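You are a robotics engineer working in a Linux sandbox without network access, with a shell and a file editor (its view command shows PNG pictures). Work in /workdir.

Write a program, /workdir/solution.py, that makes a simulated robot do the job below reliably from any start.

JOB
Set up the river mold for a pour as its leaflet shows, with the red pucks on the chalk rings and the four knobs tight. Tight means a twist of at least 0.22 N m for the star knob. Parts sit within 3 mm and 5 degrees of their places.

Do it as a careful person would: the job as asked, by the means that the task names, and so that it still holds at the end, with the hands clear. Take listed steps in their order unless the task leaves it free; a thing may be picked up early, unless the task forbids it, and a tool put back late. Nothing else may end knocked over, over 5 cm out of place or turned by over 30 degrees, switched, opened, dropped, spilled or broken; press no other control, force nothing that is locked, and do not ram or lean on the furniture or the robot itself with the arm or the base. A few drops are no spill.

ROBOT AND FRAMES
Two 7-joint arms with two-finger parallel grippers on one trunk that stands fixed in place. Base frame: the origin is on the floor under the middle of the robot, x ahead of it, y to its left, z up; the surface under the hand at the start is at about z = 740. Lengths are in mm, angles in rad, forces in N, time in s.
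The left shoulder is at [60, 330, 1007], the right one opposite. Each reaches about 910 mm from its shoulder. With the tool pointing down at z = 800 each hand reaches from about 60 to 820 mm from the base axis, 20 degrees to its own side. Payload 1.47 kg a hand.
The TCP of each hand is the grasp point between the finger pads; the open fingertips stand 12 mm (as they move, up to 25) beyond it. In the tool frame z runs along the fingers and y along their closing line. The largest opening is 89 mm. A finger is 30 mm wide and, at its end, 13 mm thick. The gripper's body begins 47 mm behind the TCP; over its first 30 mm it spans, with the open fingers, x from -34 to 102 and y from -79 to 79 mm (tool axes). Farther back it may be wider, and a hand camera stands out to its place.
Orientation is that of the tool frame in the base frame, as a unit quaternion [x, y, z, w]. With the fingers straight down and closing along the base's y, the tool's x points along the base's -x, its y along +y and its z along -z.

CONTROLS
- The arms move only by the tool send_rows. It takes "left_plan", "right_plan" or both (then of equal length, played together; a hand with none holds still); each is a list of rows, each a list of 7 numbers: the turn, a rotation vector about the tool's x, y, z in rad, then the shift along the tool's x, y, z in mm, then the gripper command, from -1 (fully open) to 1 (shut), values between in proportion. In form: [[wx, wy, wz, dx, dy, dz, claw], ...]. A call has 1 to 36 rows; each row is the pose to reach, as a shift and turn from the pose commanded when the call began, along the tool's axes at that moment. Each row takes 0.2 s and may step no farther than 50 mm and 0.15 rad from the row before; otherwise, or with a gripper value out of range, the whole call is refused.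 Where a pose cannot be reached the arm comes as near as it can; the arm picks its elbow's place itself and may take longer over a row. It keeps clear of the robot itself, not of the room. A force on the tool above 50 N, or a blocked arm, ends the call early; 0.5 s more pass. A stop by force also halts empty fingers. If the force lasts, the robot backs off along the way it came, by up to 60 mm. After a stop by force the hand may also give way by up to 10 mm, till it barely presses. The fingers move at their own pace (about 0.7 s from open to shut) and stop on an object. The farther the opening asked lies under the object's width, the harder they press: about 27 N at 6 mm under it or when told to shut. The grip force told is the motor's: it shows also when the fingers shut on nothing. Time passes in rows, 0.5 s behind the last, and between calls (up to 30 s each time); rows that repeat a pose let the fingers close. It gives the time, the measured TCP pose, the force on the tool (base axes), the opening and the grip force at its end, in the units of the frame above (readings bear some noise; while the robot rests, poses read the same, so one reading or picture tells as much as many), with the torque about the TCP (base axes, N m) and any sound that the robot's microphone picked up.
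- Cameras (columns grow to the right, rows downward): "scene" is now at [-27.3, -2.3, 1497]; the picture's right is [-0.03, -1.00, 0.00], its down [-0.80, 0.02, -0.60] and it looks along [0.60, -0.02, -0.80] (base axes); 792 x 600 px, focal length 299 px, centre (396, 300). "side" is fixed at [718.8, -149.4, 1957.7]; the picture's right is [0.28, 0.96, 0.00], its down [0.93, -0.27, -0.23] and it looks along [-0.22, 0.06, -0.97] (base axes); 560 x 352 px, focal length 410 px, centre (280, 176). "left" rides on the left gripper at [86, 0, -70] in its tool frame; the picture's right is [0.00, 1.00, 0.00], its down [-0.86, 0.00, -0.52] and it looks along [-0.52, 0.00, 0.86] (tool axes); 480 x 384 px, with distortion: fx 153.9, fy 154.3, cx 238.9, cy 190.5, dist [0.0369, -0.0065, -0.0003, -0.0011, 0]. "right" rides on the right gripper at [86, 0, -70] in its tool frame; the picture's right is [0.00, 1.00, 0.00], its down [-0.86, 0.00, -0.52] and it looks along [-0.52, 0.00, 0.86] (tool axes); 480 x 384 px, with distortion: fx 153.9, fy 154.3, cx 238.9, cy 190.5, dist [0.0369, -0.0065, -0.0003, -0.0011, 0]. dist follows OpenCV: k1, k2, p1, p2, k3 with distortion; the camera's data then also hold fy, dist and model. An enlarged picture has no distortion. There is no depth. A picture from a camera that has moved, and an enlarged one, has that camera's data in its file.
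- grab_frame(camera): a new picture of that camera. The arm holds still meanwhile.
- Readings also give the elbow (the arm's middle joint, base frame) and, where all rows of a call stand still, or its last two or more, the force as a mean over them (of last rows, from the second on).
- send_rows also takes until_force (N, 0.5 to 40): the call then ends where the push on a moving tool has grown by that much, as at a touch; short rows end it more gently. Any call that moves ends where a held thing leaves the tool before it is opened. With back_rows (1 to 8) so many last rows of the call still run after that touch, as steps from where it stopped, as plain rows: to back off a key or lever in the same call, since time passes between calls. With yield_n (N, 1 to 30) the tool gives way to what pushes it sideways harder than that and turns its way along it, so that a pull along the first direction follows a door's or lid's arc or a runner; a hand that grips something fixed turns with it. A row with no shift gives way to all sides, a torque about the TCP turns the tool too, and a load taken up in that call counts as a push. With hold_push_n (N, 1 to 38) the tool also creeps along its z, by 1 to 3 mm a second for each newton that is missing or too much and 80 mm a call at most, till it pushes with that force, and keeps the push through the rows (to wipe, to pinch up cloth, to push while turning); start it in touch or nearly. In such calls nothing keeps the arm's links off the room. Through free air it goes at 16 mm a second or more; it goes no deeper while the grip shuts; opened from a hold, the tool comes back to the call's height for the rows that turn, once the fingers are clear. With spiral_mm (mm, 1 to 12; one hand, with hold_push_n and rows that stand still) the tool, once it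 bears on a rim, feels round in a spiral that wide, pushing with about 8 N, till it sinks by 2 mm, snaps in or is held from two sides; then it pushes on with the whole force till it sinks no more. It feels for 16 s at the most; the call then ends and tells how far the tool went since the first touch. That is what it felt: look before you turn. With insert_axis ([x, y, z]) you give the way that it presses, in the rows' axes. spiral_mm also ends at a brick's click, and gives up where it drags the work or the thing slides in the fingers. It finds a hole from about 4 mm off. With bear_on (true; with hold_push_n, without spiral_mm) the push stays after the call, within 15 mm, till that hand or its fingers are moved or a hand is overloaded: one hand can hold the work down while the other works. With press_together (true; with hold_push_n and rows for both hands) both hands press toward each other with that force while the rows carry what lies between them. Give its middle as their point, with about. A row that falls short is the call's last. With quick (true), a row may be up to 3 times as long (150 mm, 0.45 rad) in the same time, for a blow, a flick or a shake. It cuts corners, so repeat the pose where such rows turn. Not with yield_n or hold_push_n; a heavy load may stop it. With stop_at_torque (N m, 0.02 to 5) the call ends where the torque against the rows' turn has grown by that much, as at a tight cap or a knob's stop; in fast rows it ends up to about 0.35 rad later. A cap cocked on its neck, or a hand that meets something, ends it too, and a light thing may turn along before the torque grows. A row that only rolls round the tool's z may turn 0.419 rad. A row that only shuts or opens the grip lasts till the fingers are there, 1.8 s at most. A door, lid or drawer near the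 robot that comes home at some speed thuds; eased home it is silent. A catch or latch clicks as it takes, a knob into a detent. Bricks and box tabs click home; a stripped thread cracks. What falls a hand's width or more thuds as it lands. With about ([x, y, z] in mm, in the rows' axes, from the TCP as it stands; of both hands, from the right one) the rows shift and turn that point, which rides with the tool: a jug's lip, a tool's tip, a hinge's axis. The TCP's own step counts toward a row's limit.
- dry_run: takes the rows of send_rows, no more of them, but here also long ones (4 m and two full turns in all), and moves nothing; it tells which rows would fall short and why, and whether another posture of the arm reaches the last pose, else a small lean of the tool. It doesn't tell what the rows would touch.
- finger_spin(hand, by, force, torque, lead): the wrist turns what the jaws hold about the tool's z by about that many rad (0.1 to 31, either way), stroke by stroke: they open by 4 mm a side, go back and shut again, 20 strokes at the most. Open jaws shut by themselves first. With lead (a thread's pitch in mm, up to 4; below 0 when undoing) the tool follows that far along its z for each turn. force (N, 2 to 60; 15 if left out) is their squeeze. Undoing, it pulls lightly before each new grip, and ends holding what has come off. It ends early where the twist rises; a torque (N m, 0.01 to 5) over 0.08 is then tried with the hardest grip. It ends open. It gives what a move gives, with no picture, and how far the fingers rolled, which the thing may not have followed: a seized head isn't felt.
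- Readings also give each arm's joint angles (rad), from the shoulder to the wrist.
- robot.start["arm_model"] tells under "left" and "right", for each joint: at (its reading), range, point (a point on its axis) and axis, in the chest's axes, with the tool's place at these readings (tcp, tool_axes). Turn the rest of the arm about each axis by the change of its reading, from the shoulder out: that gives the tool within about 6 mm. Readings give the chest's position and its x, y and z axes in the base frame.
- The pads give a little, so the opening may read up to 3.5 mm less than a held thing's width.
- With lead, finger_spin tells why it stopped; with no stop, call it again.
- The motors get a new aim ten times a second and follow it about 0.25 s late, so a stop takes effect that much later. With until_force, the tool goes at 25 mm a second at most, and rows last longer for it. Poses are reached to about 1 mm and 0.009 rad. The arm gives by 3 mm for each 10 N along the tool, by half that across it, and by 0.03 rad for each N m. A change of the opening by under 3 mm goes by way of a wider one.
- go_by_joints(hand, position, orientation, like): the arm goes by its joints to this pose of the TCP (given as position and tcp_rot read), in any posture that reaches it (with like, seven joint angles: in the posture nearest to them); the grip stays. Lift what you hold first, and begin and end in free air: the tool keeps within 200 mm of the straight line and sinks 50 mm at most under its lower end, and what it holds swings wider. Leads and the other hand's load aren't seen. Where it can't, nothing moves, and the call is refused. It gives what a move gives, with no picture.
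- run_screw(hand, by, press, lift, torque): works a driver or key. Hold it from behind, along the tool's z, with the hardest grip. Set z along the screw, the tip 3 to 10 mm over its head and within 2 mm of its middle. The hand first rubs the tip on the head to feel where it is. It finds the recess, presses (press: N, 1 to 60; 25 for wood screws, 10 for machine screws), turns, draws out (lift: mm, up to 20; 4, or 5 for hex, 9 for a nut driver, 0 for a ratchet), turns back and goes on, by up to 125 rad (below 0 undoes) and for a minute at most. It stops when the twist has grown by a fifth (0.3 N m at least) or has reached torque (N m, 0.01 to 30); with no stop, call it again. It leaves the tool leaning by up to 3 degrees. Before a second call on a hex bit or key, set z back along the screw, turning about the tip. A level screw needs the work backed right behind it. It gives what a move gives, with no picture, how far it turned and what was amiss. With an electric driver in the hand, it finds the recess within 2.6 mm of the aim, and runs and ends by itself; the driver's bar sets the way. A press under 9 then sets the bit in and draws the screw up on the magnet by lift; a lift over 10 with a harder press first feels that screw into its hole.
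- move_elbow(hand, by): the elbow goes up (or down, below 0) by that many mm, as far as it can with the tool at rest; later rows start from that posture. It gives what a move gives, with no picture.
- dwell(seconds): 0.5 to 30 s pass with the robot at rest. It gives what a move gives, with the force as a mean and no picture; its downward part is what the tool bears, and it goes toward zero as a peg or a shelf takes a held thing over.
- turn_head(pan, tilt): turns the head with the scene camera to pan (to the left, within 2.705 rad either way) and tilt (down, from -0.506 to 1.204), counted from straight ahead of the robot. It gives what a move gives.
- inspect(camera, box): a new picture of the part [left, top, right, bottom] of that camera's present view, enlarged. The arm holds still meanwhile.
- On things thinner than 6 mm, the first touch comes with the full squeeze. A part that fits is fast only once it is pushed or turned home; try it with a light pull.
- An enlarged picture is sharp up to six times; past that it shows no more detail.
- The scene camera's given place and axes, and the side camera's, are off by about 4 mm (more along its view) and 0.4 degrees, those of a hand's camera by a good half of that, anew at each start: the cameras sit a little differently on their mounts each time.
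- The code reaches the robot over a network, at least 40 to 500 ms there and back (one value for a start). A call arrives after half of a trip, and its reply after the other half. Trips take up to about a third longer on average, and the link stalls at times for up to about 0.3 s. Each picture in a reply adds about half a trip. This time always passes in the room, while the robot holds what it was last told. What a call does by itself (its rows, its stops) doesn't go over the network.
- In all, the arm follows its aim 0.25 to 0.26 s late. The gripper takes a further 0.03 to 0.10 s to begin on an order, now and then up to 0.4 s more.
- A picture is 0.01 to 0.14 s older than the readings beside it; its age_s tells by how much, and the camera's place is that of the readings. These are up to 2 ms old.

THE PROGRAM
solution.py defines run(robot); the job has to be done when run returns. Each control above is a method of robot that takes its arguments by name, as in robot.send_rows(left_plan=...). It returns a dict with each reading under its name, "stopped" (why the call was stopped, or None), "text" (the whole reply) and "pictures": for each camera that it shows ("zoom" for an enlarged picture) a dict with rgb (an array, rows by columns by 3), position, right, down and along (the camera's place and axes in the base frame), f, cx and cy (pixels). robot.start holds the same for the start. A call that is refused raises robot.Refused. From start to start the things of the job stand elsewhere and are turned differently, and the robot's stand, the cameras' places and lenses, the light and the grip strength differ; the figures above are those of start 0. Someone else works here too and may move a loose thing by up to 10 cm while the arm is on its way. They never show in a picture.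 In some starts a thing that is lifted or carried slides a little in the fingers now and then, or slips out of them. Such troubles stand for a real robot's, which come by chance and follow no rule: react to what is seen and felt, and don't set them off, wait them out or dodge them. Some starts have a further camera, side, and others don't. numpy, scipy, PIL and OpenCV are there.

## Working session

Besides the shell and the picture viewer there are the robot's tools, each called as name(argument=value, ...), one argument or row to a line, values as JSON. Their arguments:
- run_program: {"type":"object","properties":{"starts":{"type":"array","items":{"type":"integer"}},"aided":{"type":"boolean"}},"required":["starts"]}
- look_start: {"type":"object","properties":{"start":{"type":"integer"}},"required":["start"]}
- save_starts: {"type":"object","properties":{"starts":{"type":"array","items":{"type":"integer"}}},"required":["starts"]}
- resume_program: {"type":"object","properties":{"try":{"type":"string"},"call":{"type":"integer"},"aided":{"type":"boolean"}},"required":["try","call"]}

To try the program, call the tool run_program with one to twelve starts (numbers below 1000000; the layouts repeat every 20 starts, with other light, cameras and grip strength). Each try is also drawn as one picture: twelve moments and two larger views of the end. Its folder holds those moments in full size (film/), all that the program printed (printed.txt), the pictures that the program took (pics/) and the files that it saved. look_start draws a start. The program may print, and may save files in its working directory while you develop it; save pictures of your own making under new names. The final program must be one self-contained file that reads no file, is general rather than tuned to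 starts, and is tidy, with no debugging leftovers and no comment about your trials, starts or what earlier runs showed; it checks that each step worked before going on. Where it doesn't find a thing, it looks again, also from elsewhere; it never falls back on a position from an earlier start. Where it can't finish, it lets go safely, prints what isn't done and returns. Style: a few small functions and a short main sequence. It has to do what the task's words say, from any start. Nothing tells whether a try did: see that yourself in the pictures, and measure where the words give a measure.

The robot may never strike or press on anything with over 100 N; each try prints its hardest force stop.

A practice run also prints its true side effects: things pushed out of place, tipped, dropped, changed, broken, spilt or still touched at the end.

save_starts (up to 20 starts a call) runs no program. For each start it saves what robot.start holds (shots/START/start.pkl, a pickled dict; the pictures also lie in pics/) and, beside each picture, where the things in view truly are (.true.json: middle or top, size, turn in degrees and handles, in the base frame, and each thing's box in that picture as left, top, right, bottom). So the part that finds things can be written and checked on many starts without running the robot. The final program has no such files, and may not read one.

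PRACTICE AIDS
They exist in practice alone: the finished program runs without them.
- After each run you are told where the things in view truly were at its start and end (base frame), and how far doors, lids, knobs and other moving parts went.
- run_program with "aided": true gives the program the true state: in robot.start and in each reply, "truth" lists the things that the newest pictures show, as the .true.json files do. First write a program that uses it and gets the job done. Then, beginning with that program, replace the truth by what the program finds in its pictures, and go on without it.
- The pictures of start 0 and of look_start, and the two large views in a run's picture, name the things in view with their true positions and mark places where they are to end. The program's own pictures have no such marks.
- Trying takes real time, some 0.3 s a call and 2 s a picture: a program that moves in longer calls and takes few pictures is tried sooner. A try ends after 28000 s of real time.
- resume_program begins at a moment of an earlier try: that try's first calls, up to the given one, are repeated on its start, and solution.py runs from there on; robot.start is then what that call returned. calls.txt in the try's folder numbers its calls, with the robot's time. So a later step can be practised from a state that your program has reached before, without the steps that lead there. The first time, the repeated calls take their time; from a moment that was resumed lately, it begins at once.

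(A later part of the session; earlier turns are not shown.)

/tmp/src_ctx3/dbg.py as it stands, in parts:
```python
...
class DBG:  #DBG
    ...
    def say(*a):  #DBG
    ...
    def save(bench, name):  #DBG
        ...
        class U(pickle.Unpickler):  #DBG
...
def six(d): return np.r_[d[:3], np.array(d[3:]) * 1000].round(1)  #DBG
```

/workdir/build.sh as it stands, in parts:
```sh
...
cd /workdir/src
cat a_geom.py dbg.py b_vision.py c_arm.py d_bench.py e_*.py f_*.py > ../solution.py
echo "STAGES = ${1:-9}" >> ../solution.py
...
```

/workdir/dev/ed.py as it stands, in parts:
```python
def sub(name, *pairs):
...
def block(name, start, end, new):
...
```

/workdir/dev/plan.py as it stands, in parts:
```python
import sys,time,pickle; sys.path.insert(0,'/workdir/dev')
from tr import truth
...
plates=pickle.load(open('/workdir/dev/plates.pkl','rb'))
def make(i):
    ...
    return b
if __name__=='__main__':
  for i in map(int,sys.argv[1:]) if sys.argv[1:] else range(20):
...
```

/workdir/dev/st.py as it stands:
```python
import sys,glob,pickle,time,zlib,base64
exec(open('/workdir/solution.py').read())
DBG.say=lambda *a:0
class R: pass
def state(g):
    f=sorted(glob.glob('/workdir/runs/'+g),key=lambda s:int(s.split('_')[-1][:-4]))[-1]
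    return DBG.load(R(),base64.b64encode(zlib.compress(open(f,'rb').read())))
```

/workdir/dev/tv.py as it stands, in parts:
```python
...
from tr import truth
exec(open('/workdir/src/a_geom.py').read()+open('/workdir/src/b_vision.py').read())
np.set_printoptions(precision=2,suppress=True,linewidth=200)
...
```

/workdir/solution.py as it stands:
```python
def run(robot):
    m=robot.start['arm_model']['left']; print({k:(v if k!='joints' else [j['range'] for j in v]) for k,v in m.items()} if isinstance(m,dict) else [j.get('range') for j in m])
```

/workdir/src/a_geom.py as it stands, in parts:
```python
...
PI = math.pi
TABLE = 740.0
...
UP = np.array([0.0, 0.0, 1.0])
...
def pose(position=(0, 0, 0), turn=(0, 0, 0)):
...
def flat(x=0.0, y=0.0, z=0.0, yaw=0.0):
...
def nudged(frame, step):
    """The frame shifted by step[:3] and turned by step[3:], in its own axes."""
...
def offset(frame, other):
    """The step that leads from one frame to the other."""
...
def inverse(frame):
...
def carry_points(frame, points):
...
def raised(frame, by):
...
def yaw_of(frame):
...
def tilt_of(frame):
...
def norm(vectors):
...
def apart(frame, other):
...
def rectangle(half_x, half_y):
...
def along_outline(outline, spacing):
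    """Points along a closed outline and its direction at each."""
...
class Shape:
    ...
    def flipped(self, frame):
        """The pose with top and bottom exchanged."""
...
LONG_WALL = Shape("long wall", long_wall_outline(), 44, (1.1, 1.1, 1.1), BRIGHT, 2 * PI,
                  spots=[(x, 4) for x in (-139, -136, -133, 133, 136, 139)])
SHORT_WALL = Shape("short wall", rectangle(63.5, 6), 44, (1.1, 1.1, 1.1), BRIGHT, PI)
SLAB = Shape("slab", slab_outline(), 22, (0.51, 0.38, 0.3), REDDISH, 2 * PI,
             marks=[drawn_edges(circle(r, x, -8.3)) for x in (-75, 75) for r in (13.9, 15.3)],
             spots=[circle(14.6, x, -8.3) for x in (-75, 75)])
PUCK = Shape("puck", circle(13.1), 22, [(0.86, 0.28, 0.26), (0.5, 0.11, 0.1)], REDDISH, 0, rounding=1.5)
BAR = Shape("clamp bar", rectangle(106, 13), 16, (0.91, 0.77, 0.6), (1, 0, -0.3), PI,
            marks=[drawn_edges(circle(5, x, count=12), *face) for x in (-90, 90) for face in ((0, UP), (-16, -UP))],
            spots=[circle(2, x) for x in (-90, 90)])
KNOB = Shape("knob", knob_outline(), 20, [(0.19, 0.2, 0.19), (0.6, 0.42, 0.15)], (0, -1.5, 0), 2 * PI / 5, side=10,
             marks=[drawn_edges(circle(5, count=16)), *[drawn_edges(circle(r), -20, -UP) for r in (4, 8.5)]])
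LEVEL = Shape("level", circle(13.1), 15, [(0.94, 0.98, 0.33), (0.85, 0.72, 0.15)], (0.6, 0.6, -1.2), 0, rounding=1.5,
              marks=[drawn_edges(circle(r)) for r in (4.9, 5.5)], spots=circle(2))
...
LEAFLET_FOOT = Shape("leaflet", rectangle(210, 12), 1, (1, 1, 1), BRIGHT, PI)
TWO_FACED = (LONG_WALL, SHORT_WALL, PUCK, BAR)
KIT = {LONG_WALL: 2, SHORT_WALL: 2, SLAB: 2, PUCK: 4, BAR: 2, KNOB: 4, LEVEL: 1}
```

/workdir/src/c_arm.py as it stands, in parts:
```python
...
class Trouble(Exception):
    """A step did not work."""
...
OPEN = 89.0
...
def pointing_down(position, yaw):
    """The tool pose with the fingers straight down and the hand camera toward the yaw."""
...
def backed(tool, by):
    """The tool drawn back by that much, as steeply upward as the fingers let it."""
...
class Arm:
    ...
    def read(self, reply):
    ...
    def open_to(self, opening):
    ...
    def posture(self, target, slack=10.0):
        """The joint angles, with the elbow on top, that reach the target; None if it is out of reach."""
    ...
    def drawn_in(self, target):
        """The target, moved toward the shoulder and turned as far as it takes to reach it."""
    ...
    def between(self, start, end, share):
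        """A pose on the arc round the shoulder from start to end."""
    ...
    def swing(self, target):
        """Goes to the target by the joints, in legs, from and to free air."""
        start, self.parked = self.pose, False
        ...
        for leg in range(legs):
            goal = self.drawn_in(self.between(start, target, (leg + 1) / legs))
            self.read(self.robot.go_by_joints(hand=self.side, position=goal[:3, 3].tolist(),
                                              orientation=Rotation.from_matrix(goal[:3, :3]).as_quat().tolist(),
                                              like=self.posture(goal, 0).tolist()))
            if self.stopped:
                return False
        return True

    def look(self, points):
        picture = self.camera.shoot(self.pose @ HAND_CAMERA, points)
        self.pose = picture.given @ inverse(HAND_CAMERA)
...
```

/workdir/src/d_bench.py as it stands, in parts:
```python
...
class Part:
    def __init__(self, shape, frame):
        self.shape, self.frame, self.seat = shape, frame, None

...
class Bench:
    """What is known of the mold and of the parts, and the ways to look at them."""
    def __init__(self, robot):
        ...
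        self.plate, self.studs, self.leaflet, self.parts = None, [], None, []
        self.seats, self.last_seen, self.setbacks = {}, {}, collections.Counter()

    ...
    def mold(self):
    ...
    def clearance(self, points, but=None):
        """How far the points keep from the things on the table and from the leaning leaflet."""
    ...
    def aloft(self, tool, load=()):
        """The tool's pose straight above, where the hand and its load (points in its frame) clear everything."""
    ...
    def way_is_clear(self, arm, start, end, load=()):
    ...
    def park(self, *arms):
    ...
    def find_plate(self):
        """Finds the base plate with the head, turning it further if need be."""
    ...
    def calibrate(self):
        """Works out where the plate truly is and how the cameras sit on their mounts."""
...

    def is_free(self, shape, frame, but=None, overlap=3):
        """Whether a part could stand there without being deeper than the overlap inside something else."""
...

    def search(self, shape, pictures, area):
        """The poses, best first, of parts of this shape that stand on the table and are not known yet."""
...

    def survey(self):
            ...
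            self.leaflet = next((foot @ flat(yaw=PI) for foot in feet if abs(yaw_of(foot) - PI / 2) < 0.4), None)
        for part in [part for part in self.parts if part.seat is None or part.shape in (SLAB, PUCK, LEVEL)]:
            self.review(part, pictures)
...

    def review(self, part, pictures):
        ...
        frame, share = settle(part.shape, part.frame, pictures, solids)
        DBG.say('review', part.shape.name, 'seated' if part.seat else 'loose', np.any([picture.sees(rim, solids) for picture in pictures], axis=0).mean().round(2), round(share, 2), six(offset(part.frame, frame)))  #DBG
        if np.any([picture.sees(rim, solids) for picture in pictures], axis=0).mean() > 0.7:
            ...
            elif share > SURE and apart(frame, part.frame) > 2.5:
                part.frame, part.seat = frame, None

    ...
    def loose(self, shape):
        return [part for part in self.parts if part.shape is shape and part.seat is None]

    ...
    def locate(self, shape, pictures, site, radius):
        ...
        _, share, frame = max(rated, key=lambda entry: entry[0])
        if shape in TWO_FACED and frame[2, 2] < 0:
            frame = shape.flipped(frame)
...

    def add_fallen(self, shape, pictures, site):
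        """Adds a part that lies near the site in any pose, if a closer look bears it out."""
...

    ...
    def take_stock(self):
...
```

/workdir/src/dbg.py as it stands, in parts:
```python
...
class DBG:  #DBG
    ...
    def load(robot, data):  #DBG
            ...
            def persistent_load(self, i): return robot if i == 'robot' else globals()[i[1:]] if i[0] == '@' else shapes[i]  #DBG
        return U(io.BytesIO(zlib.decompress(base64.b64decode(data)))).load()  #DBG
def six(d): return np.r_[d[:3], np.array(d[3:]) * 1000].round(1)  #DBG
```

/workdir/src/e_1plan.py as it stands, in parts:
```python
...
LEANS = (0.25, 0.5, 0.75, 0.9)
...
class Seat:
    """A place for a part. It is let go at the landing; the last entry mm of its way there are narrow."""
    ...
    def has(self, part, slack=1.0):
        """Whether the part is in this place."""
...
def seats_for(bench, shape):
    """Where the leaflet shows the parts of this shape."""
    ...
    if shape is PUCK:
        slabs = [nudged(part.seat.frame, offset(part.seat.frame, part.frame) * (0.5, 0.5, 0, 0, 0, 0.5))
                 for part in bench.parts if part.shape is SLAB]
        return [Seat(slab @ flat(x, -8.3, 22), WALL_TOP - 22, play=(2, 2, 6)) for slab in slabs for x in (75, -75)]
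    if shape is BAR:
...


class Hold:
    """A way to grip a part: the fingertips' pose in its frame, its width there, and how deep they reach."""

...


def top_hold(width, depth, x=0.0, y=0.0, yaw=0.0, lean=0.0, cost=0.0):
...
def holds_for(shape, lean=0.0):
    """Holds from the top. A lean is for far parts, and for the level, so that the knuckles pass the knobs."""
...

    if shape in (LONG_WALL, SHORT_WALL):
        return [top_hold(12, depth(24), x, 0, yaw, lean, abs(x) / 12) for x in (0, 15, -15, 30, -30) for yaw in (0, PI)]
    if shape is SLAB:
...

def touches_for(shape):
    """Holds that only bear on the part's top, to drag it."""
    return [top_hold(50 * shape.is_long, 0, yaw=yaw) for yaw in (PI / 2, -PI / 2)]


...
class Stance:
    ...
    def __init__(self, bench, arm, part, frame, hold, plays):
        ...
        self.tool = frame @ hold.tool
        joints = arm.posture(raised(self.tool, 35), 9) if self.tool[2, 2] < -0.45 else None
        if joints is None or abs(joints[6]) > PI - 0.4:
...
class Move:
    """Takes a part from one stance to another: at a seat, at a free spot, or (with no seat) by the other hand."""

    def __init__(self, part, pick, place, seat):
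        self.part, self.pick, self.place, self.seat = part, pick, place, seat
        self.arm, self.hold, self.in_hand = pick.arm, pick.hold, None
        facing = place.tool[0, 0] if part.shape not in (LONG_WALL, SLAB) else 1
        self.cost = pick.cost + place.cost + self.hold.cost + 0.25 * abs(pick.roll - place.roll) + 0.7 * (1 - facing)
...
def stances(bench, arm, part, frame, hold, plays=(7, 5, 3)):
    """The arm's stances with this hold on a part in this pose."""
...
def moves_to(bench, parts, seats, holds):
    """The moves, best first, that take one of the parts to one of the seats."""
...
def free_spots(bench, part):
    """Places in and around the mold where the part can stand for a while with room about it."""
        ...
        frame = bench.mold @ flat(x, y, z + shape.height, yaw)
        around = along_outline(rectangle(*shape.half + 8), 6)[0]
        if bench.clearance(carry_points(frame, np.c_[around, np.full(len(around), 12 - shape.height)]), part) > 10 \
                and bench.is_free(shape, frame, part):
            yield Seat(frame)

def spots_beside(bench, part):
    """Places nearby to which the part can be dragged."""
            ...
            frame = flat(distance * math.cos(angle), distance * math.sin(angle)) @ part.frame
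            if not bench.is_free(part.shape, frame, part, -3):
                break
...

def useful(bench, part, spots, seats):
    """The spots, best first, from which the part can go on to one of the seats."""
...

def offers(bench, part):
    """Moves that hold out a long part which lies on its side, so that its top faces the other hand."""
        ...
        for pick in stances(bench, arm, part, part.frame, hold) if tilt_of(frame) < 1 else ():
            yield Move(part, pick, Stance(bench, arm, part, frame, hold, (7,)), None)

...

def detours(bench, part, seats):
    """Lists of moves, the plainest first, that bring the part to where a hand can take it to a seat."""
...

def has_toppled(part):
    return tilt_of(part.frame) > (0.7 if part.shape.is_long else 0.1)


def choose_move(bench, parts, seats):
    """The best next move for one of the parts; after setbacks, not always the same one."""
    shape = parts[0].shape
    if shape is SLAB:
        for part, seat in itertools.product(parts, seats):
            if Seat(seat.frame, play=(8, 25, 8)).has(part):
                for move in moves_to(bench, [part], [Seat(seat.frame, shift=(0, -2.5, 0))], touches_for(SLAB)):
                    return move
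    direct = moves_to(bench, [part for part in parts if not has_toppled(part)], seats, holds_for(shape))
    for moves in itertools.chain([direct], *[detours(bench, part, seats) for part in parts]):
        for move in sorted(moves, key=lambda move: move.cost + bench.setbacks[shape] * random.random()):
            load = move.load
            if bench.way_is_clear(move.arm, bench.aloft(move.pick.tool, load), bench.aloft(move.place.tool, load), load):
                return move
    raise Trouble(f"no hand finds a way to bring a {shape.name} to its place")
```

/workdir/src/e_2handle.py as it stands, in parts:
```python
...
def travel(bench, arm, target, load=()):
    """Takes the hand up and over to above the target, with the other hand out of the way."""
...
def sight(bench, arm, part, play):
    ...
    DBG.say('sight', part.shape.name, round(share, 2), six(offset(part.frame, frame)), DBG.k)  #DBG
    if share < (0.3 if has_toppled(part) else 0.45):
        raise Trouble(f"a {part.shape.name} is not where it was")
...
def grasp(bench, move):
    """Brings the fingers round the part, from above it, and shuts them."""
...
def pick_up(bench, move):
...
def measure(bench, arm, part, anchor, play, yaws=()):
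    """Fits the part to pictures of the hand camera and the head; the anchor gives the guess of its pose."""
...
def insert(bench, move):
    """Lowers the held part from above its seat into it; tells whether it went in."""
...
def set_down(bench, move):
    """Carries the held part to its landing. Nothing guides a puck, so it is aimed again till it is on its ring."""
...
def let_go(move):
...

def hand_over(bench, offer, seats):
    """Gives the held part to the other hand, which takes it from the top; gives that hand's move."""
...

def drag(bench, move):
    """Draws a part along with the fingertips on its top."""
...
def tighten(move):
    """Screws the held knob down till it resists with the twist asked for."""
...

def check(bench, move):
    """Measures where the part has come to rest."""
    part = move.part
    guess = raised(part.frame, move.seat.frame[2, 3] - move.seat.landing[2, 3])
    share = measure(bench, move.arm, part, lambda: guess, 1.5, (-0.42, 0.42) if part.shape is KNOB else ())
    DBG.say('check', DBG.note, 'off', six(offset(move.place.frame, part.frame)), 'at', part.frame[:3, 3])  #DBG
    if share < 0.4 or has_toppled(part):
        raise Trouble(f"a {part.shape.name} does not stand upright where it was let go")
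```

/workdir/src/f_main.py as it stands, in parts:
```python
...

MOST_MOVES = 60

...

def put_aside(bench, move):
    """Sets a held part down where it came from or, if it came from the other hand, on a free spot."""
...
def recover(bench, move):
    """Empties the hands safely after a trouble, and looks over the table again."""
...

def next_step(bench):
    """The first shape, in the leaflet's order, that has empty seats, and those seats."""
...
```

```bash
cd /workdir; python3 - <<'E'
import sys; sys.path.insert(0,'/workdir/dev')
from ed import *
sub('c_arm.py','''            self.read(self.robot.go_by_joints(hand=self.side, position=goal[:3, 3].tolist(),
                                              orientation=Rotation.from_matrix(goal[:3, :3]).as_quat().tolist(),
                                              like=self.posture(goal, 0).tolist()))
''','''            try:
                self.read(self.robot.go_by_joints(hand=self.side, position=goal[:3, 3].tolist(),
                                                  orientation=Rotation.from_matrix(goal[:3, :3]).as_quat().tolist(),
                                                  like=self.posture(goal, 0).tolist()))
            except self.robot.Refused:
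                DBG.say('REFUSED swing', self.pose[:3, 3], self.pose[:3, 2], goal[:3, 3], goal[:3, 2], self.posture(goal, 0))  #DBG
                if self.move(self.drawn_in(self.between(start, target, (leg + 0.5) / legs))):
                    self.move(goal)
''')
block('d_bench.py','    def is_free(','    def search(','''    def is_free(self, shape, frame, but=None, room=-3):
        """Whether a part could be there with that much room beside it."""
        points, outward = carry_points(frame, shape.skin[:, :3]), shape.skin[:, 3:] @ frame[:3, :3].T
        sides = (points[:, 2] > points[:, 2].min() + 3) & (np.abs(outward[:, 2]) < 0.5)
        return all(self.clearance((points + by * outward)[sides], but) > 0 for by in np.arange(room, -4, -7))

''')
block('d_bench.py','        if shape in TWO_FACED and frame[2, 2] < 0:','    def add_fallen','''        return at_rest(shape, frame), share

''')
open('/workdir/src/b_vision.py','a').write('''

def at_rest(shape, frame):
    """The pose, top up if both faces are alike, made level if it nearly is, and put on the table if it is near."""
    middle = (shape.flipped(frame) if shape in TWO_FACED and frame[2, 2] < 0 else frame) @ shape.middle
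    upward = max(np.vstack([np.eye(3), -np.eye(3)]), key=lambda axis: axis @ middle[2, :3])
    turn = np.cross(upward, middle[2, :3])
    frame = middle @ pose(turn=turn * (norm(turn * shape.levers) < 3)) @ inverse(shape.middle)
    gap = carry_points(frame, shape.points)[:, 2].min() - TABLE
    return raised(frame, -gap * (gap < 4))
''')
sub('d_bench.py','self.shape, self.frame, self.seat = shape, frame, None','self.shape, self.frame, self.is_seated = shape, frame, False',
'if part.seat is None or part.shape in','if not part.is_seated or part.shape in',"'seated' if part.seat else","'seated' if part.is_seated else",
'part.frame, part.seat = frame, None','part.frame, part.is_seated = frame, False','part.shape is shape and part.seat is None]','part.shape is shape and not part.is_seated]',
'self.seats, self.last_seen, self.setbacks = {}, {}, collections.Counter()','self.last_seen, self.setbacks = {}, collections.Counter()')
sub('e_1plan.py','''        slabs = [nudged(part.seat.frame, offset(part.seat.frame, part.frame) * (0.5, 0.5, 0, 0, 0, 0.5))
                 for part in bench.parts if part.shape is SLAB]
''','''        slabs = [nudged(seat.frame, sum((offset(seat.frame, part.frame) for part in bench.parts if part.shape is SLAB
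                                         and seat.has(part, 3)), np.zeros(6)) * (0.5, 0.5, 0, 0, 0, 0.5))
                 for seat in seats_for(bench, SLAB)]
''','''class Hold:''','''def empty_seats(bench, shape):
    seated = [part for part in bench.parts if part.shape is shape and part.is_seated]
    return [seat for seat in seats_for(bench, shape) if not any(seat.has(part, 5) for part in seated)]


class Hold:''',
'''    """Holds that only bear on the part's top, to drag it."""
    return [top_hold(50 * shape.is_long, 0, yaw=yaw) for yaw in (PI / 2, -PI / 2)]
''','''    """Holds that only bear on one of the part's broad faces, to drag it."""
    rolls, rise = ((PI / 2, -PI / 2), shape.half[1]) if shape in WALLS else ((0, PI), shape.height / 2)
    return [Hold(shape.middle @ pose(turn=(roll, 0, 0)) @ pointing_down((0, 0, rise), yaw), 50 * shape.is_long, 0)
            for roll in rolls for yaw in (PI / 2, -PI / 2)]
''','if self.tool[2, 2] < -0.45 else None','if self.tool[2, 2] < (-0.45 if hold.depth else -0.99) else None',
'''        self.arm, self.hold, self.in_hand = pick.arm, pick.hold, None
''','''        self.arm, self.hold, self.in_hand, self.onward = pick.arm, pick.hold, None, onward
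''','def __init__(self, part, pick, place, seat):','def __init__(self, part, pick, place, seat, onward=()):',
'''or (with no seat) by the other hand."""''','''or by the other hand, which
    carries it to one of the onward spots."""''',
'    if shape in (LONG_WALL, SHORT_WALL):\n        return [top_hold','    if shape in WALLS:\n        return [top_hold','    if shape in (LONG_WALL, SHORT_WALL):\n        spots','    if shape in WALLS:\n        spots',
'''        around = along_outline(rectangle(*shape.half + 8), 6)[0]
        if bench.clearance(carry_points(frame, np.c_[around, np.full(len(around), 12 - shape.height)]), part) > 10 \\
                and bench.is_free(shape, frame, part):
''','''        if bench.is_free(shape, frame, part, 18):
''','frame, part, -3):','frame, part, 3 * (distance > 8)):',
'def offers(bench, part):','def offers(bench, part, spots):','hold, (7,)), None)','hold, (7,)), None, spots)')
sub('a_geom.py','TWO_FACED = (LONG_WALL, SHORT_WALL, PUCK, BAR)','WALLS = (LONG_WALL, SHORT_WALL)\nTWO_FACED = (*WALLS, PUCK, BAR)')
block('e_1plan.py','def useful(','def offers(','''@contextlib.contextmanager
def supposing(part, frame):
    home, part.frame = part.frame, frame
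    yield
    part.frame = home


def useful(part, spots, onward):
    """The spots, best first, from which there are onward moves for the part."""
    costs = {}
    for spot in list(spots):
        with supposing(part, spot.frame):
            costs[spot] = min((move.cost for move in onward()), default=math.inf)
    return sorted((spot for spot in costs if costs[spot] < math.inf), key=costs.get)


''')
block('e_1plan.py','def detours(',None,'''def has_toppled(part):
    return tilt_of(part.frame) > (0.7 if part.shape.is_long else 0.1)


def detours(bench, part):
    """Lists of moves, the plainest first, that bring the part to where a hand can take it to a seat."""
    shape, seats = part.shape, empty_seats(bench, part.shape)
    spots = useful(part, free_spots(bench, part), lambda: moves_to(bench, [part], seats, holds_for(shape)))

    def lifts(places):
        if has_toppled(part):
            return (offers if shape.is_long else turns_up)(bench, part, spots)
        return moves_to(bench, [part], places, holds_for(shape))

    yield lifts(spots)
    if moves_to(bench, [part], [Seat(part.frame)], touches_for(shape)):
        for spot in useful(part, spots_beside(bench, part), lambda: lifts(seats + spots[:2])):
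            yield moves_to(bench, [part], [spot], touches_for(shape))
    for lean in LEANS:
        yield moves_to(bench, [part], spots, holds_for(shape, lean))


def direct_moves(bench, parts):
    """Lists of moves to the seats; a slab that lies in the mold already is drawn against its wall."""
    shape = parts[0].shape
    seats = empty_seats(bench, shape)
    for part, seat in itertools.product(parts, seats):
        if shape is SLAB and Seat(seat.frame, play=(8, 25, 8)).has(part):
            yield moves_to(bench, [part], [Seat(seat.frame, shift=(0, -2.5, 0))], touches_for(SLAB))
    yield moves_to(bench, [part for part in parts if not has_toppled(part)], seats, holds_for(shape))


def first_move(bench, *lists):
    """The best move with a clear way, from the first list that has one; after setbacks, not always the same."""
    for moves in itertools.chain(*lists):
        for move in sorted(moves, key=lambda move: move.cost + bench.setbacks[move.part.shape] * random.random()):
            load = move.load
            if bench.way_is_clear(move.arm, bench.aloft(move.pick.tool, load), bench.aloft(move.place.tool, load), load):
                return move
    return None


def within_reach(bench, part):
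    return any(stances(bench, arm, part, part.frame, hold)
               for lean in (0, *LEANS) for hold in holds_for(part.shape, lean) for arm in bench.arms)


def choose_move(bench, shape):
    """The next move for a part of this shape or, if that would shut in another part, for that one."""
    parts = bench.loose(shape)
    if not parts:
        raise Trouble(f"a {shape.name} is not to be found")
    move = first_move(bench, direct_moves(bench, parts), *[detours(bench, part) for part in parts])
    if move is None:
        raise Trouble(f"no hand finds a way to bring a {shape.name} to its place")
    with supposing(move.part, move.place.frame):
        shut_in = [part for part in bench.parts if not part.is_seated and part is not move.part
                   and apart(part.frame, move.place.frame) < 320 and not within_reach(bench, part)]
    return first_move(bench, *[detours(bench, part) for part in shut_in if within_reach(bench, part)]) or move
''')
sub('e_2handle.py','if share < (0.3 if has_toppled(part) else 0.45):','if share < (0.45 if part.shape.is_long and not has_toppled(part) else 0.3):')
block('e_2handle.py','def hand_over(','def drag(','''def hand_over(bench, offer):
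    """Gives the held part to the other hand, which takes it from the top; gives that hand's move."""
    giver, part = offer.arm, offer.part
    travel(bench, giver, offer.place.tool, offer.load)
    part.frame = giver.pose @ offer.in_hand
    move = first_move(bench, [[move for move in moves_to(bench, [part], offer.onward, holds_for(part.shape))
                               if move.arm is not giver and abs(move.pick.tool[0, 3] - giver.pose[0, 3]) > 55]])
    if move is None:
        raise Trouble(f"the other hand cannot take over a {part.shape.name}")
    move.arm.swing(backed(move.pick.tool, 160))
    move.arm.move(backed(move.pick.tool, 80))
    grasp(bench, move)
    let_go(offer)
    giver.move(backed(giver.pose, 80))
    return move


''')
block('e_2handle.py','def check(',None,'''def check(bench, move):
    """Measures where the part has come to rest, and notes whether that is in its place."""
    part, level = move.part, move.seat.frame[2, 3]
    guess = raised(part.frame, level - move.seat.landing[2, 3])
    share = measure(bench, move.arm, part, lambda: guess, 1.5, (-0.42, 0.42) if part.shape is KNOB else ())
    DBG.say('check', DBG.note, 'off', six(offset(move.place.frame, part.frame)), 'at', part.frame[:3, 3])  #DBG
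    if share < 0.4 or has_toppled(part):
        raise Trouble(f"a {part.shape.name} does not stand upright where it was let go")
    if abs(part.frame[2, 3] - level) < 5 and tilt_of(part.frame) < 0.06:
        part.frame = flat(*part.frame[:2, 3], level, yaw_of(part.frame))
    part.is_seated = any(seat.has(part) for seat in empty_seats(bench, part.shape))
''')
block('f_main.py','MOST_MOVES','def put_aside','''MOST_MOVES, MOST_SETBACKS = 50, 12


def carry_out(bench, move):
    if move.hold.depth:
        pick_up(bench, move)
        if move.seat is None:
            move = hand_over(bench, move)
        set_down(bench, move)
        if move.part.shape is KNOB and move.seat.entry:
            tighten(move)
        let_go(move)
    else:
        drag(bench, move)
    check(bench, move)


''')
block('f_main.py','def next_step',None,'''def next_shape(bench):
    """The first shape, in the leaflet's order, that still has an empty seat."""
    return next((shape for shape in list(KIT)[:STAGES] if empty_seats(bench, shape)), None)


def assemble(bench):
    """Seats one part after another, and looks over the table again once the pucks or all parts are in place."""
    for _ in range(MOST_MOVES):
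        shape = next_shape(bench)
        if shape is None or sum(bench.setbacks.values()) > MOST_SETBACKS:
            return
        DBG.save(bench, shape.name)  #DBG
        move = choose_move(bench, shape)
        DBG.say('MOVE' if move.hold.depth else 'MOVE drag', move.part.shape.name, move.arm.side, move.part.frame[:3, 3], round(tilt_of(move.part.frame), 2), '->', move.place.frame[:3, 3], round(move.cost, 1))  #DBG
        try:
            carry_out(bench, move)
        except (Trouble, bench.robot.Refused) as trouble:
            print(f"Trying again: {trouble}.")
            DBG.say('TROUBLE', trouble)  #DBG
            bench.setbacks[move.part.shape] += 1
            recover(bench, move)
        if shape in (PUCK, LEVEL) and next_shape(bench) is not shape:
            bench.take_stock()


def run(robot):
    bench = Bench(robot) if not RESUME else DBG.load(robot, RESUME)
    try:
        if not RESUME:
            bench.find_plate()
            bench.calibrate()
        bench.take_stock()
        assemble(bench)
    except (Trouble, robot.Refused) as trouble:
        print(f"Stopped: {trouble}.")
        DBG.say('GIVE UP', trouble)  #DBG
    DBG.save(bench, 'end')  #DBG
    bench.park()
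    for shape, count in KIT.items():
        undone = count - sum(part.shape is shape and part.is_seated for part in bench.parts)
        if undone:
            print(f"Not done: {shape.name}, {undone} of {count} not in place.")
''')
sub('dbg.py',"        return U(io.BytesIO(zlib.decompress(base64.b64decode(data)))).load()  #DBG","""        b = U(io.BytesIO(zlib.decompress(base64.b64decode(data)))).load()  #DBG
        for p in b.parts: p.is_seated = getattr(p, 'is_seated', None) or bool(getattr(p, 'seat', None))  #DBG
        return b  #DBG""")
E
sed -i 's/^def offers(bench, part, spots):/def offers(bench, part, spots):/' src/e_1plan.py; ./build.sh; python3 - <<'E'
s=open('/workdir/dev/plan.py').read()
i=s.index("if __name__")
open('/workdir/dev/plan.py','w').write(s[:i]+'''def sim(b):
    out=[]; t0=time.time(); last=None
    for k in range(40):
        shape=next_shape(b)
        if not shape: break
        if shape is not last: out.append('|'); last=shape
        try: m=choose_move(b,shape)
        except Trouble as e:
            out.append(f'FAIL({shape.name} {[p.frame[:2,3] for p in b.loose(shape)]})'); break
        p=m.part; p.frame=(m.seat or m.onward[0]).frame; p.is_seated=any(s.has(p) for s in empty_seats(b,p.shape))
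        out.append(f"{m.arm.side[0]}{'' if p.is_seated else '*'}{'' if p.shape is shape else p.shape.name}{'' if m.hold.depth else 'D'}{'' if m.seat else 'H'}:{m.cost:.0f}")
    return ' '.join(out)+f' {time.time()-t0:.0f}s'
if __name__=='__main__':
  from st import DBG as _
  for i in map(int,sys.argv[1:]) if sys.argv[1:] else range(20):
    b=make(i); b.parts.append(Part(KNOB,b.mold@flat(190,-260 if i%2 else 240,1)))
    print(i,plates[i],sim(b),flush=True)
''')
E
export OMP_NUM_THREADS=1; python3 - <<'E'
import sys; sys.path.insert(0,'/workdir/dev')
import plan
exec(open('/workdir/dev/st.py').read()); src=open('/workdir/dev/plan.py').read(); exec(src[src.index('def sim'):src.index('if __name__')])
import glob
for g in ('017_start27/state_55*','017_start27/state_17*','017_start29/state*','017_start35/state_3?.pkl'):
    b=state(g)
    for p in b.parts:
        if has_toppled(p): p.frame=at_rest(p.shape,p.frame)
    print(sim(b))
E
```

```text
1577 ../solution.py
| r*:9 r:3 r:3 r:4 r*:5 r:3 | l:9 7s
| r:3 | r:6 r:16 | r:4 l:5 l:5 l*:3 r:5 | r:3 r:3 | r*:10 r:3 r:3 r:4 r*:5 r:3 | l:9 17s
| l*H:6 r:3 | r:6 r:7 | l:5 l:5 l:5 l*:3 r:5 | r:3 r:3 | l:3 r:3 r:3 r*:5 r:3 | l:9 13s
| l:3 l*:3 r:3 | l:3 r:8 | r:6 r:6 | l:4 r:5 l:5 l*:9 r:4 | r:3 r:3 | r:3 r:3 r:3 r*:5 r:3 | r:9 14s
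```

```bash
cd /workdir; cat > src/x3.py <<'E'

_pick_up, _seats_for, _run = pick_up, seats_for, run
DROPS = {}
def tighten(move): pass
def seats_for(bench, shape):
    s = _seats_for(bench, shape)
    return [Seat(x.landing, x.entry, play=(5, 5, 5)) for x in s] if shape is KNOB else s
def pick_up(bench, move):
    _pick_up(bench, move)
    shape, arm, rng = move.part.shape, move.arm, DBG.rng
    if DROPS.get(shape) and move.seat and move.seat.entry and not has_toppled(move.part) and tilt_of(move.pick.frame) == 0 and (shape not in (KNOB, PUCK) or rng.random() < 0.6):
        DROPS[shape] -= 1
        bench.rise(arm, move.load)
        toward = (bench.mold[:3, 3] - arm.pose[:3, 3]) * (1, 1, 0) * rng.uniform(0, 0.4)
        turn = (rng.choice([-1, 1]) * rng.uniform(.2, .7), rng.uniform(-.1, .1), 0) if shape.is_long else (rng.uniform(-.4, .4), rng.uniform(-.6, .8), 0)
        arm.swing(pose(toward) @ raised(arm.pose, 15) @ pose(turn=turn))
        arm.open_to(OPEN); DBG.say('DROP', shape.name); arm.open_to(0)
        raise Trouble('dropped on purpose')
_take_stock = Bench.take_stock
def take_stock(self):
    _take_stock(self)
    for t in self.robot.grab_frame(camera='scene').get('truth', []):
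        if 8 < t['tilt']: DBG.say('   TRUTH', t['name'], t['centre'], t['yaw'], 'tilt', t['tilt'])
Bench.take_stock = take_stock
def run(robot):
    DBG.rng = np.random.default_rng(int(abs(robot.start['right_position'][0] * 10 + robot.start['left_position'][1] * 1000)))
    if not RESUME:
        for s in KIT: DROPS[s] = int(DBG.rng.random() < (0.4 if s in WALLS else 0.5)) + (s is KNOB)
    _run(robot)
E
./build.sh 9 - x3.py; cat > dev/sum.sh <<'E'
#!/bin/bash
for d in /workdir/runs/$1*; do echo "== $(basename $d)"; grep -E "DROP|TROUBLE|hunted|GIVE|TRUTH|REFUSED|MOVE.*\] (0\.[1-9]|[1-9])[0-9.]* ->" $d/log.txt | grep -v "on purpose" | sed 's/  */ /g; s/^\[[0-9]*s //' | cut -c1-150; done
E
chmod +x dev/sum.sh
```

```text
1606 ../solution.py
```

run_program(
  starts=[0,1,3,4,10,16],
  aided=true,
)

```text
start 0: the program ran to its end; ended at 1945 s after 1274 calls; force stops 0; side effects: none; picture: runs/019_start0/film.png
truly, at the start (base frame, mm): long mold wall middle [552.0, 167.0, 762.0], turned 8.0 degrees; short mold wall middle [526.0, 296.0, 762.0], turned -90.0 degrees; walnut slab middle [499.0, -283.0, 751.0], turned -3.0 degrees; clamp bar middle [550.0, -477.0, 748.0], turned 95.0 degrees; long mold wall middle [621.0, 241.0, 762.0], turned 0.0 degrees; short mold wall middle [473.0, 448.0, 762.0], turned -171.0 degrees; walnut slab middle [579.0, -381.0, 751.0], turned 177.0 degrees; clamp bar middle [522.0, -568.0, 748.0], turned 89.0 degrees; hold-down puck middle [394.0, 268.0, 751.0], turned -28.0 degrees; hold-down puck middle [592.0, 349.0, 751.0], turned 151.0 degrees; hold-down puck middle [722.0, 369.0, 751.0], turned -177.0 degrees; hold-down puck middle [368.0, 171.0, 751.0], turned -3.0 degrees; bubble level middle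 [522.0, 363.0, 747.0], turned -8.0 degrees; star knob middle [695.0, -13.0, 750.0], turned 96.0 degrees; star knob middle [738.0, 75.0, 750.0], turned -113.0 degrees; star knob middle [756.0, -224.0, 750.0], turned -169.0 degrees
truly, at the end (base frame, mm): long mold wall middle [449.0, -80.0, 775.0], turned 90.0 degrees; short mold wall middle [515.0, 57.0, 775.0], turned -90.0 degrees; walnut slab middle [478.0, -80.0, 770.0], turned -90.0 degrees; clamp bar middle [516.0, -155.0, 811.0], turned 90.0 degrees; long mold wall middle [581.0, -80.0, 775.0], turned 90.0 degrees; short mold wall middle [514.0, -216.0, 775.0], turned 90.0 degrees; walnut slab middle [551.0, -81.0, 770.0], turned 90.0 degrees; clamp bar middle [514.0, -5.0, 811.0], turned 90.0 degrees; hold-down puck middle [470.0, -155.0, 792.0], turned -68.0 degrees; hold-down puck middle [560.0, -6.0, 792.0], turned 92.0 degrees; hold-down puck middle [560.0, -155.0, 792.0], turned 134.0 degrees; hold-down puck middle [470.0, -5.0, 792.0], turned -23.0 degrees; bubble level middle [422.0, -79.0, 761.0], turned -38.0 degrees; star knob middle [425.0, -5.0, 836.0], turned 17.0 degrees; star knob middle [425.0, -155.0, 836.0], turned -125.0 degrees; star knob middle [605.0, -155.0, 836.0], turned -126.0 degrees
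Trying again: dropped on purpose.
Trying again: a long wall does not stand upright where it was let go.
Trying again: a long wall is not where it was.
Trying again: a short wall is not where it was.
Trying again: a hand was stopped on its way.
Trying again: dropped on purpose.
Trying again: a hand was stopped as it rose.
Trying again: dropped on purpose.

start 1: the program ran to its end; ended at 1495 s after 1025 calls; force stops 0; side effects: none; picture: runs/019_start1/film.png
truly, at the start (base frame, mm): long mold wall middle [540.0, 229.0, 762.0], turned 7.0 degrees; short mold wall middle [483.0, 425.0, 762.0], turned -3.0 degrees; walnut slab middle [524.0, -208.0, 751.0], turned -2.0 degrees; clamp bar middle [494.0, -382.0, 748.0], turned 85.0 degrees; long mold wall middle [561.0, 313.0, 762.0], turned 10.0 degrees; short mold wall middle [736.0, 441.0, 762.0], turned -156.0 degrees; walnut slab middle [539.0, -293.0, 751.0], turned -180.0 degrees; clamp bar middle [621.0, -506.0, 748.0], turned -48.0 degrees; hold-down puck middle [396.0, 450.0, 751.0], turned -164.0 degrees; hold-down puck middle [555.0, 506.0, 751.0], turned 45.0 degrees; hold-down puck middle [605.0, 399.0, 751.0], turned 73.0 degrees; hold-down puck middle [410.0, 519.0, 751.0], turned 51.0 degrees; bubble level middle [593.0, 452.0, 747.0], turned -160.0 degrees; star knob middle [706.0, 169.0, 750.0], turned 2.0 degrees; star knob middle [702.0, 81.0, 750.0], turned 45.0 degrees; star knob middle [699.0, -91.0, 750.0], turned -153.0 degrees
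truly, at the end (base frame, mm): long mold wall middle [581.0, 20.0, 775.0], turned 90.0 degrees; short mold wall middle [515.0, -116.0, 775.0], turned -90.0 degrees; walnut slab middle [550.0, 20.0, 770.0], turned 90.0 degrees; clamp bar middle [515.0, -56.0, 811.0], turned 90.0 degrees; long mold wall middle [449.0, 20.0, 775.0], turned 90.0 degrees; short mold wall middle [514.0, 156.0, 775.0], turned 90.0 degrees; walnut slab middle [478.0, 21.0, 770.0], turned -90.0 degrees; clamp bar middle [514.0, 95.0, 811.0], turned 90.0 degrees; hold-down puck middle [560.0, 95.0, 792.0], turned 145.0 degrees; hold-down puck middle [469.0, -55.0, 792.0], turned -15.0 degrees; hold-down puck middle [471.0, 95.0, 792.0], turned -7.0 degrees; hold-down puck middle [560.0, -55.0, 792.0], turned -9.0 degrees; bubble level middle [422.0, 19.0, 761.0], turned 139.0 degrees; star knob middle [605.0, 95.0, 836.0], turned 161.0 degrees; star knob middle [425.0, -55.0, 836.0], turned 14.0 degrees; star knob middle [425.0, 95.0, 836.0], turned -124.0 degrees
Trying again: dropped on purpose.
Trying again: a long wall does not stand upright where it was let go.
Trying again: a place is out of reach.
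Trying again: dropped on purpose.
Trying again: a knob is not where it was.
Trying again: a knob does not stand upright where it was let go.
Trying again: a hand was stopped on its way.

start 3: the program ran to its end; ended at 2482 s after 1963 calls; force stops 1, the hardest at 50 N; side effects: none; picture: runs/019_start3/film.png
truly, at the start (base frame, mm): long mold wall middle [505.0, 135.0, 762.0], turned 0.0 degrees; short mold wall middle [498.0, 401.0, 762.0], turned 10.0 degrees; walnut slab middle [709.0, -336.0, 751.0], turned 2.0 degrees; clamp bar middle [512.0, -489.0, 748.0], turned -97.0 degrees; long mold wall middle [592.0, 206.0, 762.0], turned 2.0 degrees; short mold wall middle [670.0, 331.0, 762.0], turned -131.0 degrees; walnut slab middle [502.0, -418.0, 751.0], turned 179.0 degrees; clamp bar middle [476.0, -581.0, 748.0], turned -75.0 degrees; hold-down puck middle [440.0, 304.0, 751.0], turned -106.0 degrees; hold-down puck middle [375.0, 398.0, 751.0], turned 81.0 degrees; hold-down puck middle [594.0, 92.0, 751.0], turned -91.0 degrees; hold-down puck middle [401.0, 173.0, 751.0], turned -170.0 degrees; bubble level middle [567.0, 271.0, 747.0], turned -170.0 degrees; star knob middle [642.0, 37.0, 750.0], turned -88.0 degrees; star knob middle [685.0, -27.0, 750.0], turned 85.0 degrees; star knob middle [610.0, -168.0, 750.0], turned -5.0 degrees
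truly, at the end (base frame, mm): long mold wall middle [531.0, -80.0, 775.0], turned 90.0 degrees; short mold wall middle [465.0, -216.0, 775.0], turned -90.0 degrees; walnut slab middle [502.0, -80.0, 770.0], turned 90.0 degrees; clamp bar middle [466.0, -155.0, 811.0], turned -90.0 degrees; long mold wall middle [399.0, -80.0, 775.0], turned -90.0 degrees; short mold wall middle [465.0, 56.0, 775.0], turned -90.0 degrees; walnut slab middle [429.0, -80.0, 770.0], turned -90.0 degrees; clamp bar middle [466.0, -5.0, 811.0], turned -90.0 degrees; hold-down puck middle [420.0, -156.0, 792.0], turned -155.0 degrees; hold-down puck middle [510.0, -156.0, 792.0], turned 1.0 degrees; hold-down puck middle [510.0, -5.0, 792.0], turned -117.0 degrees; hold-down puck middle [420.0, -6.0, 792.0], turned 176.0 degrees; bubble level middle [372.0, -80.0, 761.0], turned 138.0 degrees; star knob middle [375.0, -155.0, 836.0], turned -127.0 degrees; star knob middle [555.0, -155.0, 836.0], turned 89.0 degrees; star knob middle [555.0, -5.0, 836.0], turned 18.0 degrees
Trying again: dropped on purpose.
Trying again: a puck is not where it was.
Trying again: a puck does not go into its place.
Trying again: the fingers missed a puck.
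Trying again: a puck is not where it was.
Trying again: a puck does not go into its place.
Trying again: a puck does not go into its place.
Trying again: a puck does not go into its place.
Trying again: a puck does not go into its place.
Trying again: a place is out of reach.
Trying again: dropped on purpose.

start 4: the program ran to its end; ended at 586 s after 186 calls; force stops 0; side effects: none; picture: runs/019_start4/film.png
truly, at the start (base frame, mm): long mold wall middle [559.0, 182.0, 762.0], turned -2.0 degrees; short mold wall middle [552.0, 320.0, 762.0], turned -96.0 degrees; walnut slab middle [512.0, -240.0, 751.0], turned -11.0 degrees; clamp bar middle [497.0, -410.0, 748.0], turned 87.0 degrees; long mold wall middle [564.0, 222.0, 762.0], turned 0.0 degrees; short mold wall middle [680.0, 351.0, 762.0], turned -26.0 degrees; walnut slab middle [540.0, -334.0, 751.0], turned 179.0 degrees; clamp bar middle [678.0, -507.0, 748.0], turned -119.0 degrees; hold-down puck middle [514.0, 400.0, 751.0], turned 162.0 degrees; hold-down puck middle [566.0, 369.0, 751.0], turned -42.0 degrees; hold-down puck middle [389.0, 337.0, 751.0], turned 169.0 degrees; hold-down puck middle [371.0, 163.0, 751.0], turned -23.0 degrees; bubble level middle [425.0, 412.0, 747.0], turned -114.0 degrees; star knob middle [721.0, 80.0, 750.0], turned 5.0 degrees; star knob middle [684.0, -20.0, 750.0], turned -71.0 degrees; star knob middle [687.0, -149.0, 750.0], turned -57.0 degrees
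truly, at the end (base frame, mm): long mold wall middle [560.0, 214.0, 746.0], turned -2.0 degrees; short mold wall middle [552.0, 320.0, 762.0], turned -96.0 degrees; walnut slab middle [512.0, -240.0, 751.0], turned -11.0 degrees; clamp bar middle [497.0, -410.0, 748.0], turned 87.0 degrees; long mold wall middle [551.0, 179.0, 753.0], turned -2.0 degrees; short mold wall middle [680.0, 351.0, 762.0], turned -26.0 degrees; walnut slab middle [540.0, -334.0, 751.0], turned 179.0 degrees; clamp bar middle [678.0, -507.0, 748.0], turned -119.0 degrees; hold-down puck middle [514.0, 400.0, 751.0], turned 162.0 degrees; hold-down puck middle [566.0, 369.0, 751.0], turned -42.0 degrees; hold-down puck middle [389.0, 337.0, 751.0], turned 169.0 degrees; hold-down puck middle [371.0, 163.0, 751.0], turned -23.0 degrees; bubble level middle [425.0, 412.0, 747.0], turned -114.0 degrees; star knob middle [721.0, 80.0, 750.0], turned 5.0 degrees; star knob middle [684.0, -20.0, 750.0], turned -71.0 degrees; star knob middle [687.0, -149.0, 750.0], turned -57.0 degrees
Trying again: dropped on purpose.
Stopped: no hand finds a way to bring a long wall to its place.
Not done: long wall, 2 of 2 not in place.
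Not done: short wall, 2 of 2 not in place.
Not done: slab, 2 of 2 not in place.
Not done: puck, 4 of 4 not in place.
Not done: clamp bar, 2 of 2 not in place.
Not done: knob, 4 of 4 not in place.
Not done: level, 1 of 1 not in place.

start 10: the program ran to its end; ended at 1144 s after 779 calls; force stops 0; side effects: none; picture: runs/019_start10/film.png
truly, at the start (base frame, mm): long mold wall middle [664.0, 175.0, 762.0], turned -8.0 degrees; short mold wall middle [497.0, 337.0, 762.0], turned 171.0 degrees; walnut slab middle [489.0, -256.0, 751.0], turned 178.0 degrees; clamp bar middle [576.0, -398.0, 748.0], turned -93.0 degrees; long mold wall middle [586.0, 246.0, 762.0], turned 2.0 degrees; short mold wall middle [698.0, 356.0, 762.0], turned -154.0 degrees; walnut slab middle [511.0, -330.0, 751.0], turned -1.0 degrees; clamp bar middle [667.0, -477.0, 748.0], turned 74.0 degrees; hold-down puck middle [429.0, 396.0, 751.0], turned -37.0 degrees; hold-down puck middle [555.0, 405.0, 751.0], turned -36.0 degrees; hold-down puck middle [462.0, 464.0, 751.0], turned 116.0 degrees; hold-down puck middle [713.0, 482.0, 751.0], turned -87.0 degrees; bubble level middle [551.0, 299.0, 747.0], turned 103.0 degrees; star knob middle [618.0, 328.0, 750.0], turned -116.0 degrees; star knob middle [685.0, -141.0, 750.0], turned 106.0 degrees; star knob middle [678.0, -217.0, 750.0], turned -5.0 degrees
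truly, at the end (base frame, mm): long mold wall middle [449.0, -30.0, 775.0], turned -90.0 degrees; short mold wall middle [515.0, -166.0, 775.0], turned 90.0 degrees; walnut slab middle [478.0, -31.0, 770.0], turned -90.0 degrees; clamp bar middle [515.0, 46.0, 811.0], turned -90.0 degrees; long mold wall middle [581.0, -30.0, 775.0], turned 90.0 degrees; short mold wall middle [515.0, 106.0, 775.0], turned 90.0 degrees; walnut slab middle [551.0, -29.0, 770.0], turned 90.0 degrees; clamp bar middle [515.0, -104.0, 811.0], turned 90.0 degrees; hold-down puck middle [559.0, 45.0, 792.0], turned -77.0 degrees; hold-down puck middle [560.0, -104.0, 792.0], turned -85.0 degrees; hold-down puck middle [471.0, 44.0, 792.0], turned 66.0 degrees; hold-down puck middle [470.0, -105.0, 792.0], turned -148.0 degrees; bubble level middle [421.0, -30.0, 761.0], turned 62.0 degrees; star knob middle [425.0, 45.0, 836.0], turned 162.0 degrees; star knob middle [605.0, 45.0, 836.0], turned 164.0 degrees; star knob middle [425.0, -105.0, 836.0], turned 19.0 degrees
Trying again: dropped on purpose.
Trying again: dropped on purpose.

start 16: the program ran to its end; ended at 1961 s after 1079 calls; force stops 1, the hardest at 61 N; side effects: pm puck2 on the floor; picture: runs/019_start16/film.png
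truly, at the start (base frame, mm): long mold wall middle [514.0, 194.0, 762.0], turned -6.0 degrees; short mold wall middle [385.0, 432.0, 762.0], turned 47.0 degrees; walnut slab middle [587.0, -271.0, 751.0], turned 173.0 degrees; clamp bar middle [589.0, -542.0, 748.0], turned 96.0 degrees; long mold wall middle [528.0, 244.0, 762.0], turned 3.0 degrees; short mold wall middle [626.0, 414.0, 762.0], turned -33.0 degrees; walnut slab middle [523.0, -394.0, 751.0], turned 178.0 degrees; clamp bar middle [461.0, -477.0, 748.0], turned -84.0 degrees; hold-down puck middle [589.0, 309.0, 751.0], turned -112.0 degrees; hold-down puck middle [523.0, 374.0, 751.0], turned -2.0 degrees; hold-down puck middle [328.0, 325.0, 751.0], turned -14.0 degrees; hold-down puck middle [476.0, 330.0, 751.0], turned 178.0 degrees; bubble level middle [671.0, 103.0, 747.0], turned 96.0 degrees; star knob middle [612.0, 99.0, 750.0], turned 88.0 degrees; star knob middle [649.0, 28.0, 750.0], turned -9.0 degrees; star knob middle [645.0, -47.0, 750.0], turned -68.0 degrees
truly, at the end (base frame, mm): long mold wall middle [399.0, -30.0, 775.0], turned -90.0 degrees; short mold wall middle [465.0, 107.0, 775.0], turned 90.0 degrees; walnut slab middle [501.0, -29.0, 770.0], turned 90.0 degrees; clamp bar middle [466.0, 46.0, 811.0], turned 90.0 degrees; long mold wall middle [531.0, -30.0, 775.0], turned 90.0 degrees; short mold wall middle [465.0, -166.0, 775.0], turned 90.0 degrees; walnut slab middle [429.0, -31.0, 770.0], turned -90.0 degrees; clamp bar middle [465.0, -104.0, 811.0], turned -90.0 degrees; hold-down puck middle [421.0, 46.0, 792.0], turned -143.0 degrees; hold-down puck middle [510.0, 45.0, 792.0], turned 130.0 degrees; hold-down puck middle [-86.0, 392.0, 11.0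], turned -8.0 degrees; hold-down puck middle [510.0, -104.0, 792.0], turned 126.0 degrees; bubble level middle [671.0, 103.0, 747.0], turned 96.0 degrees; star knob middle [555.0, -105.0, 836.0], turned 76.0 degrees; star knob middle [555.0, 45.0, 836.0], turned 15.0 degrees; star knob middle [732.0, -139.0, 757.0], turned 133.0 degrees
Trying again: dropped on purpose.
Trying again: dropped on purpose.
Trying again: dropped on purpose.
Trying again: a puck is not where it was.
Trying again: dropped on purpose.
Trying again: a knob does not stand upright where it was let go.
Trying again: a knob does not stand upright where it was let go.
Trying again: row 1 steps farther than a row can; nothing moved.
Stopped: no hand finds a way to bring a knob to its place.
Not done: knob, 1 of 4 not in place.
Not done: level, 1 of 1 not in place.
```

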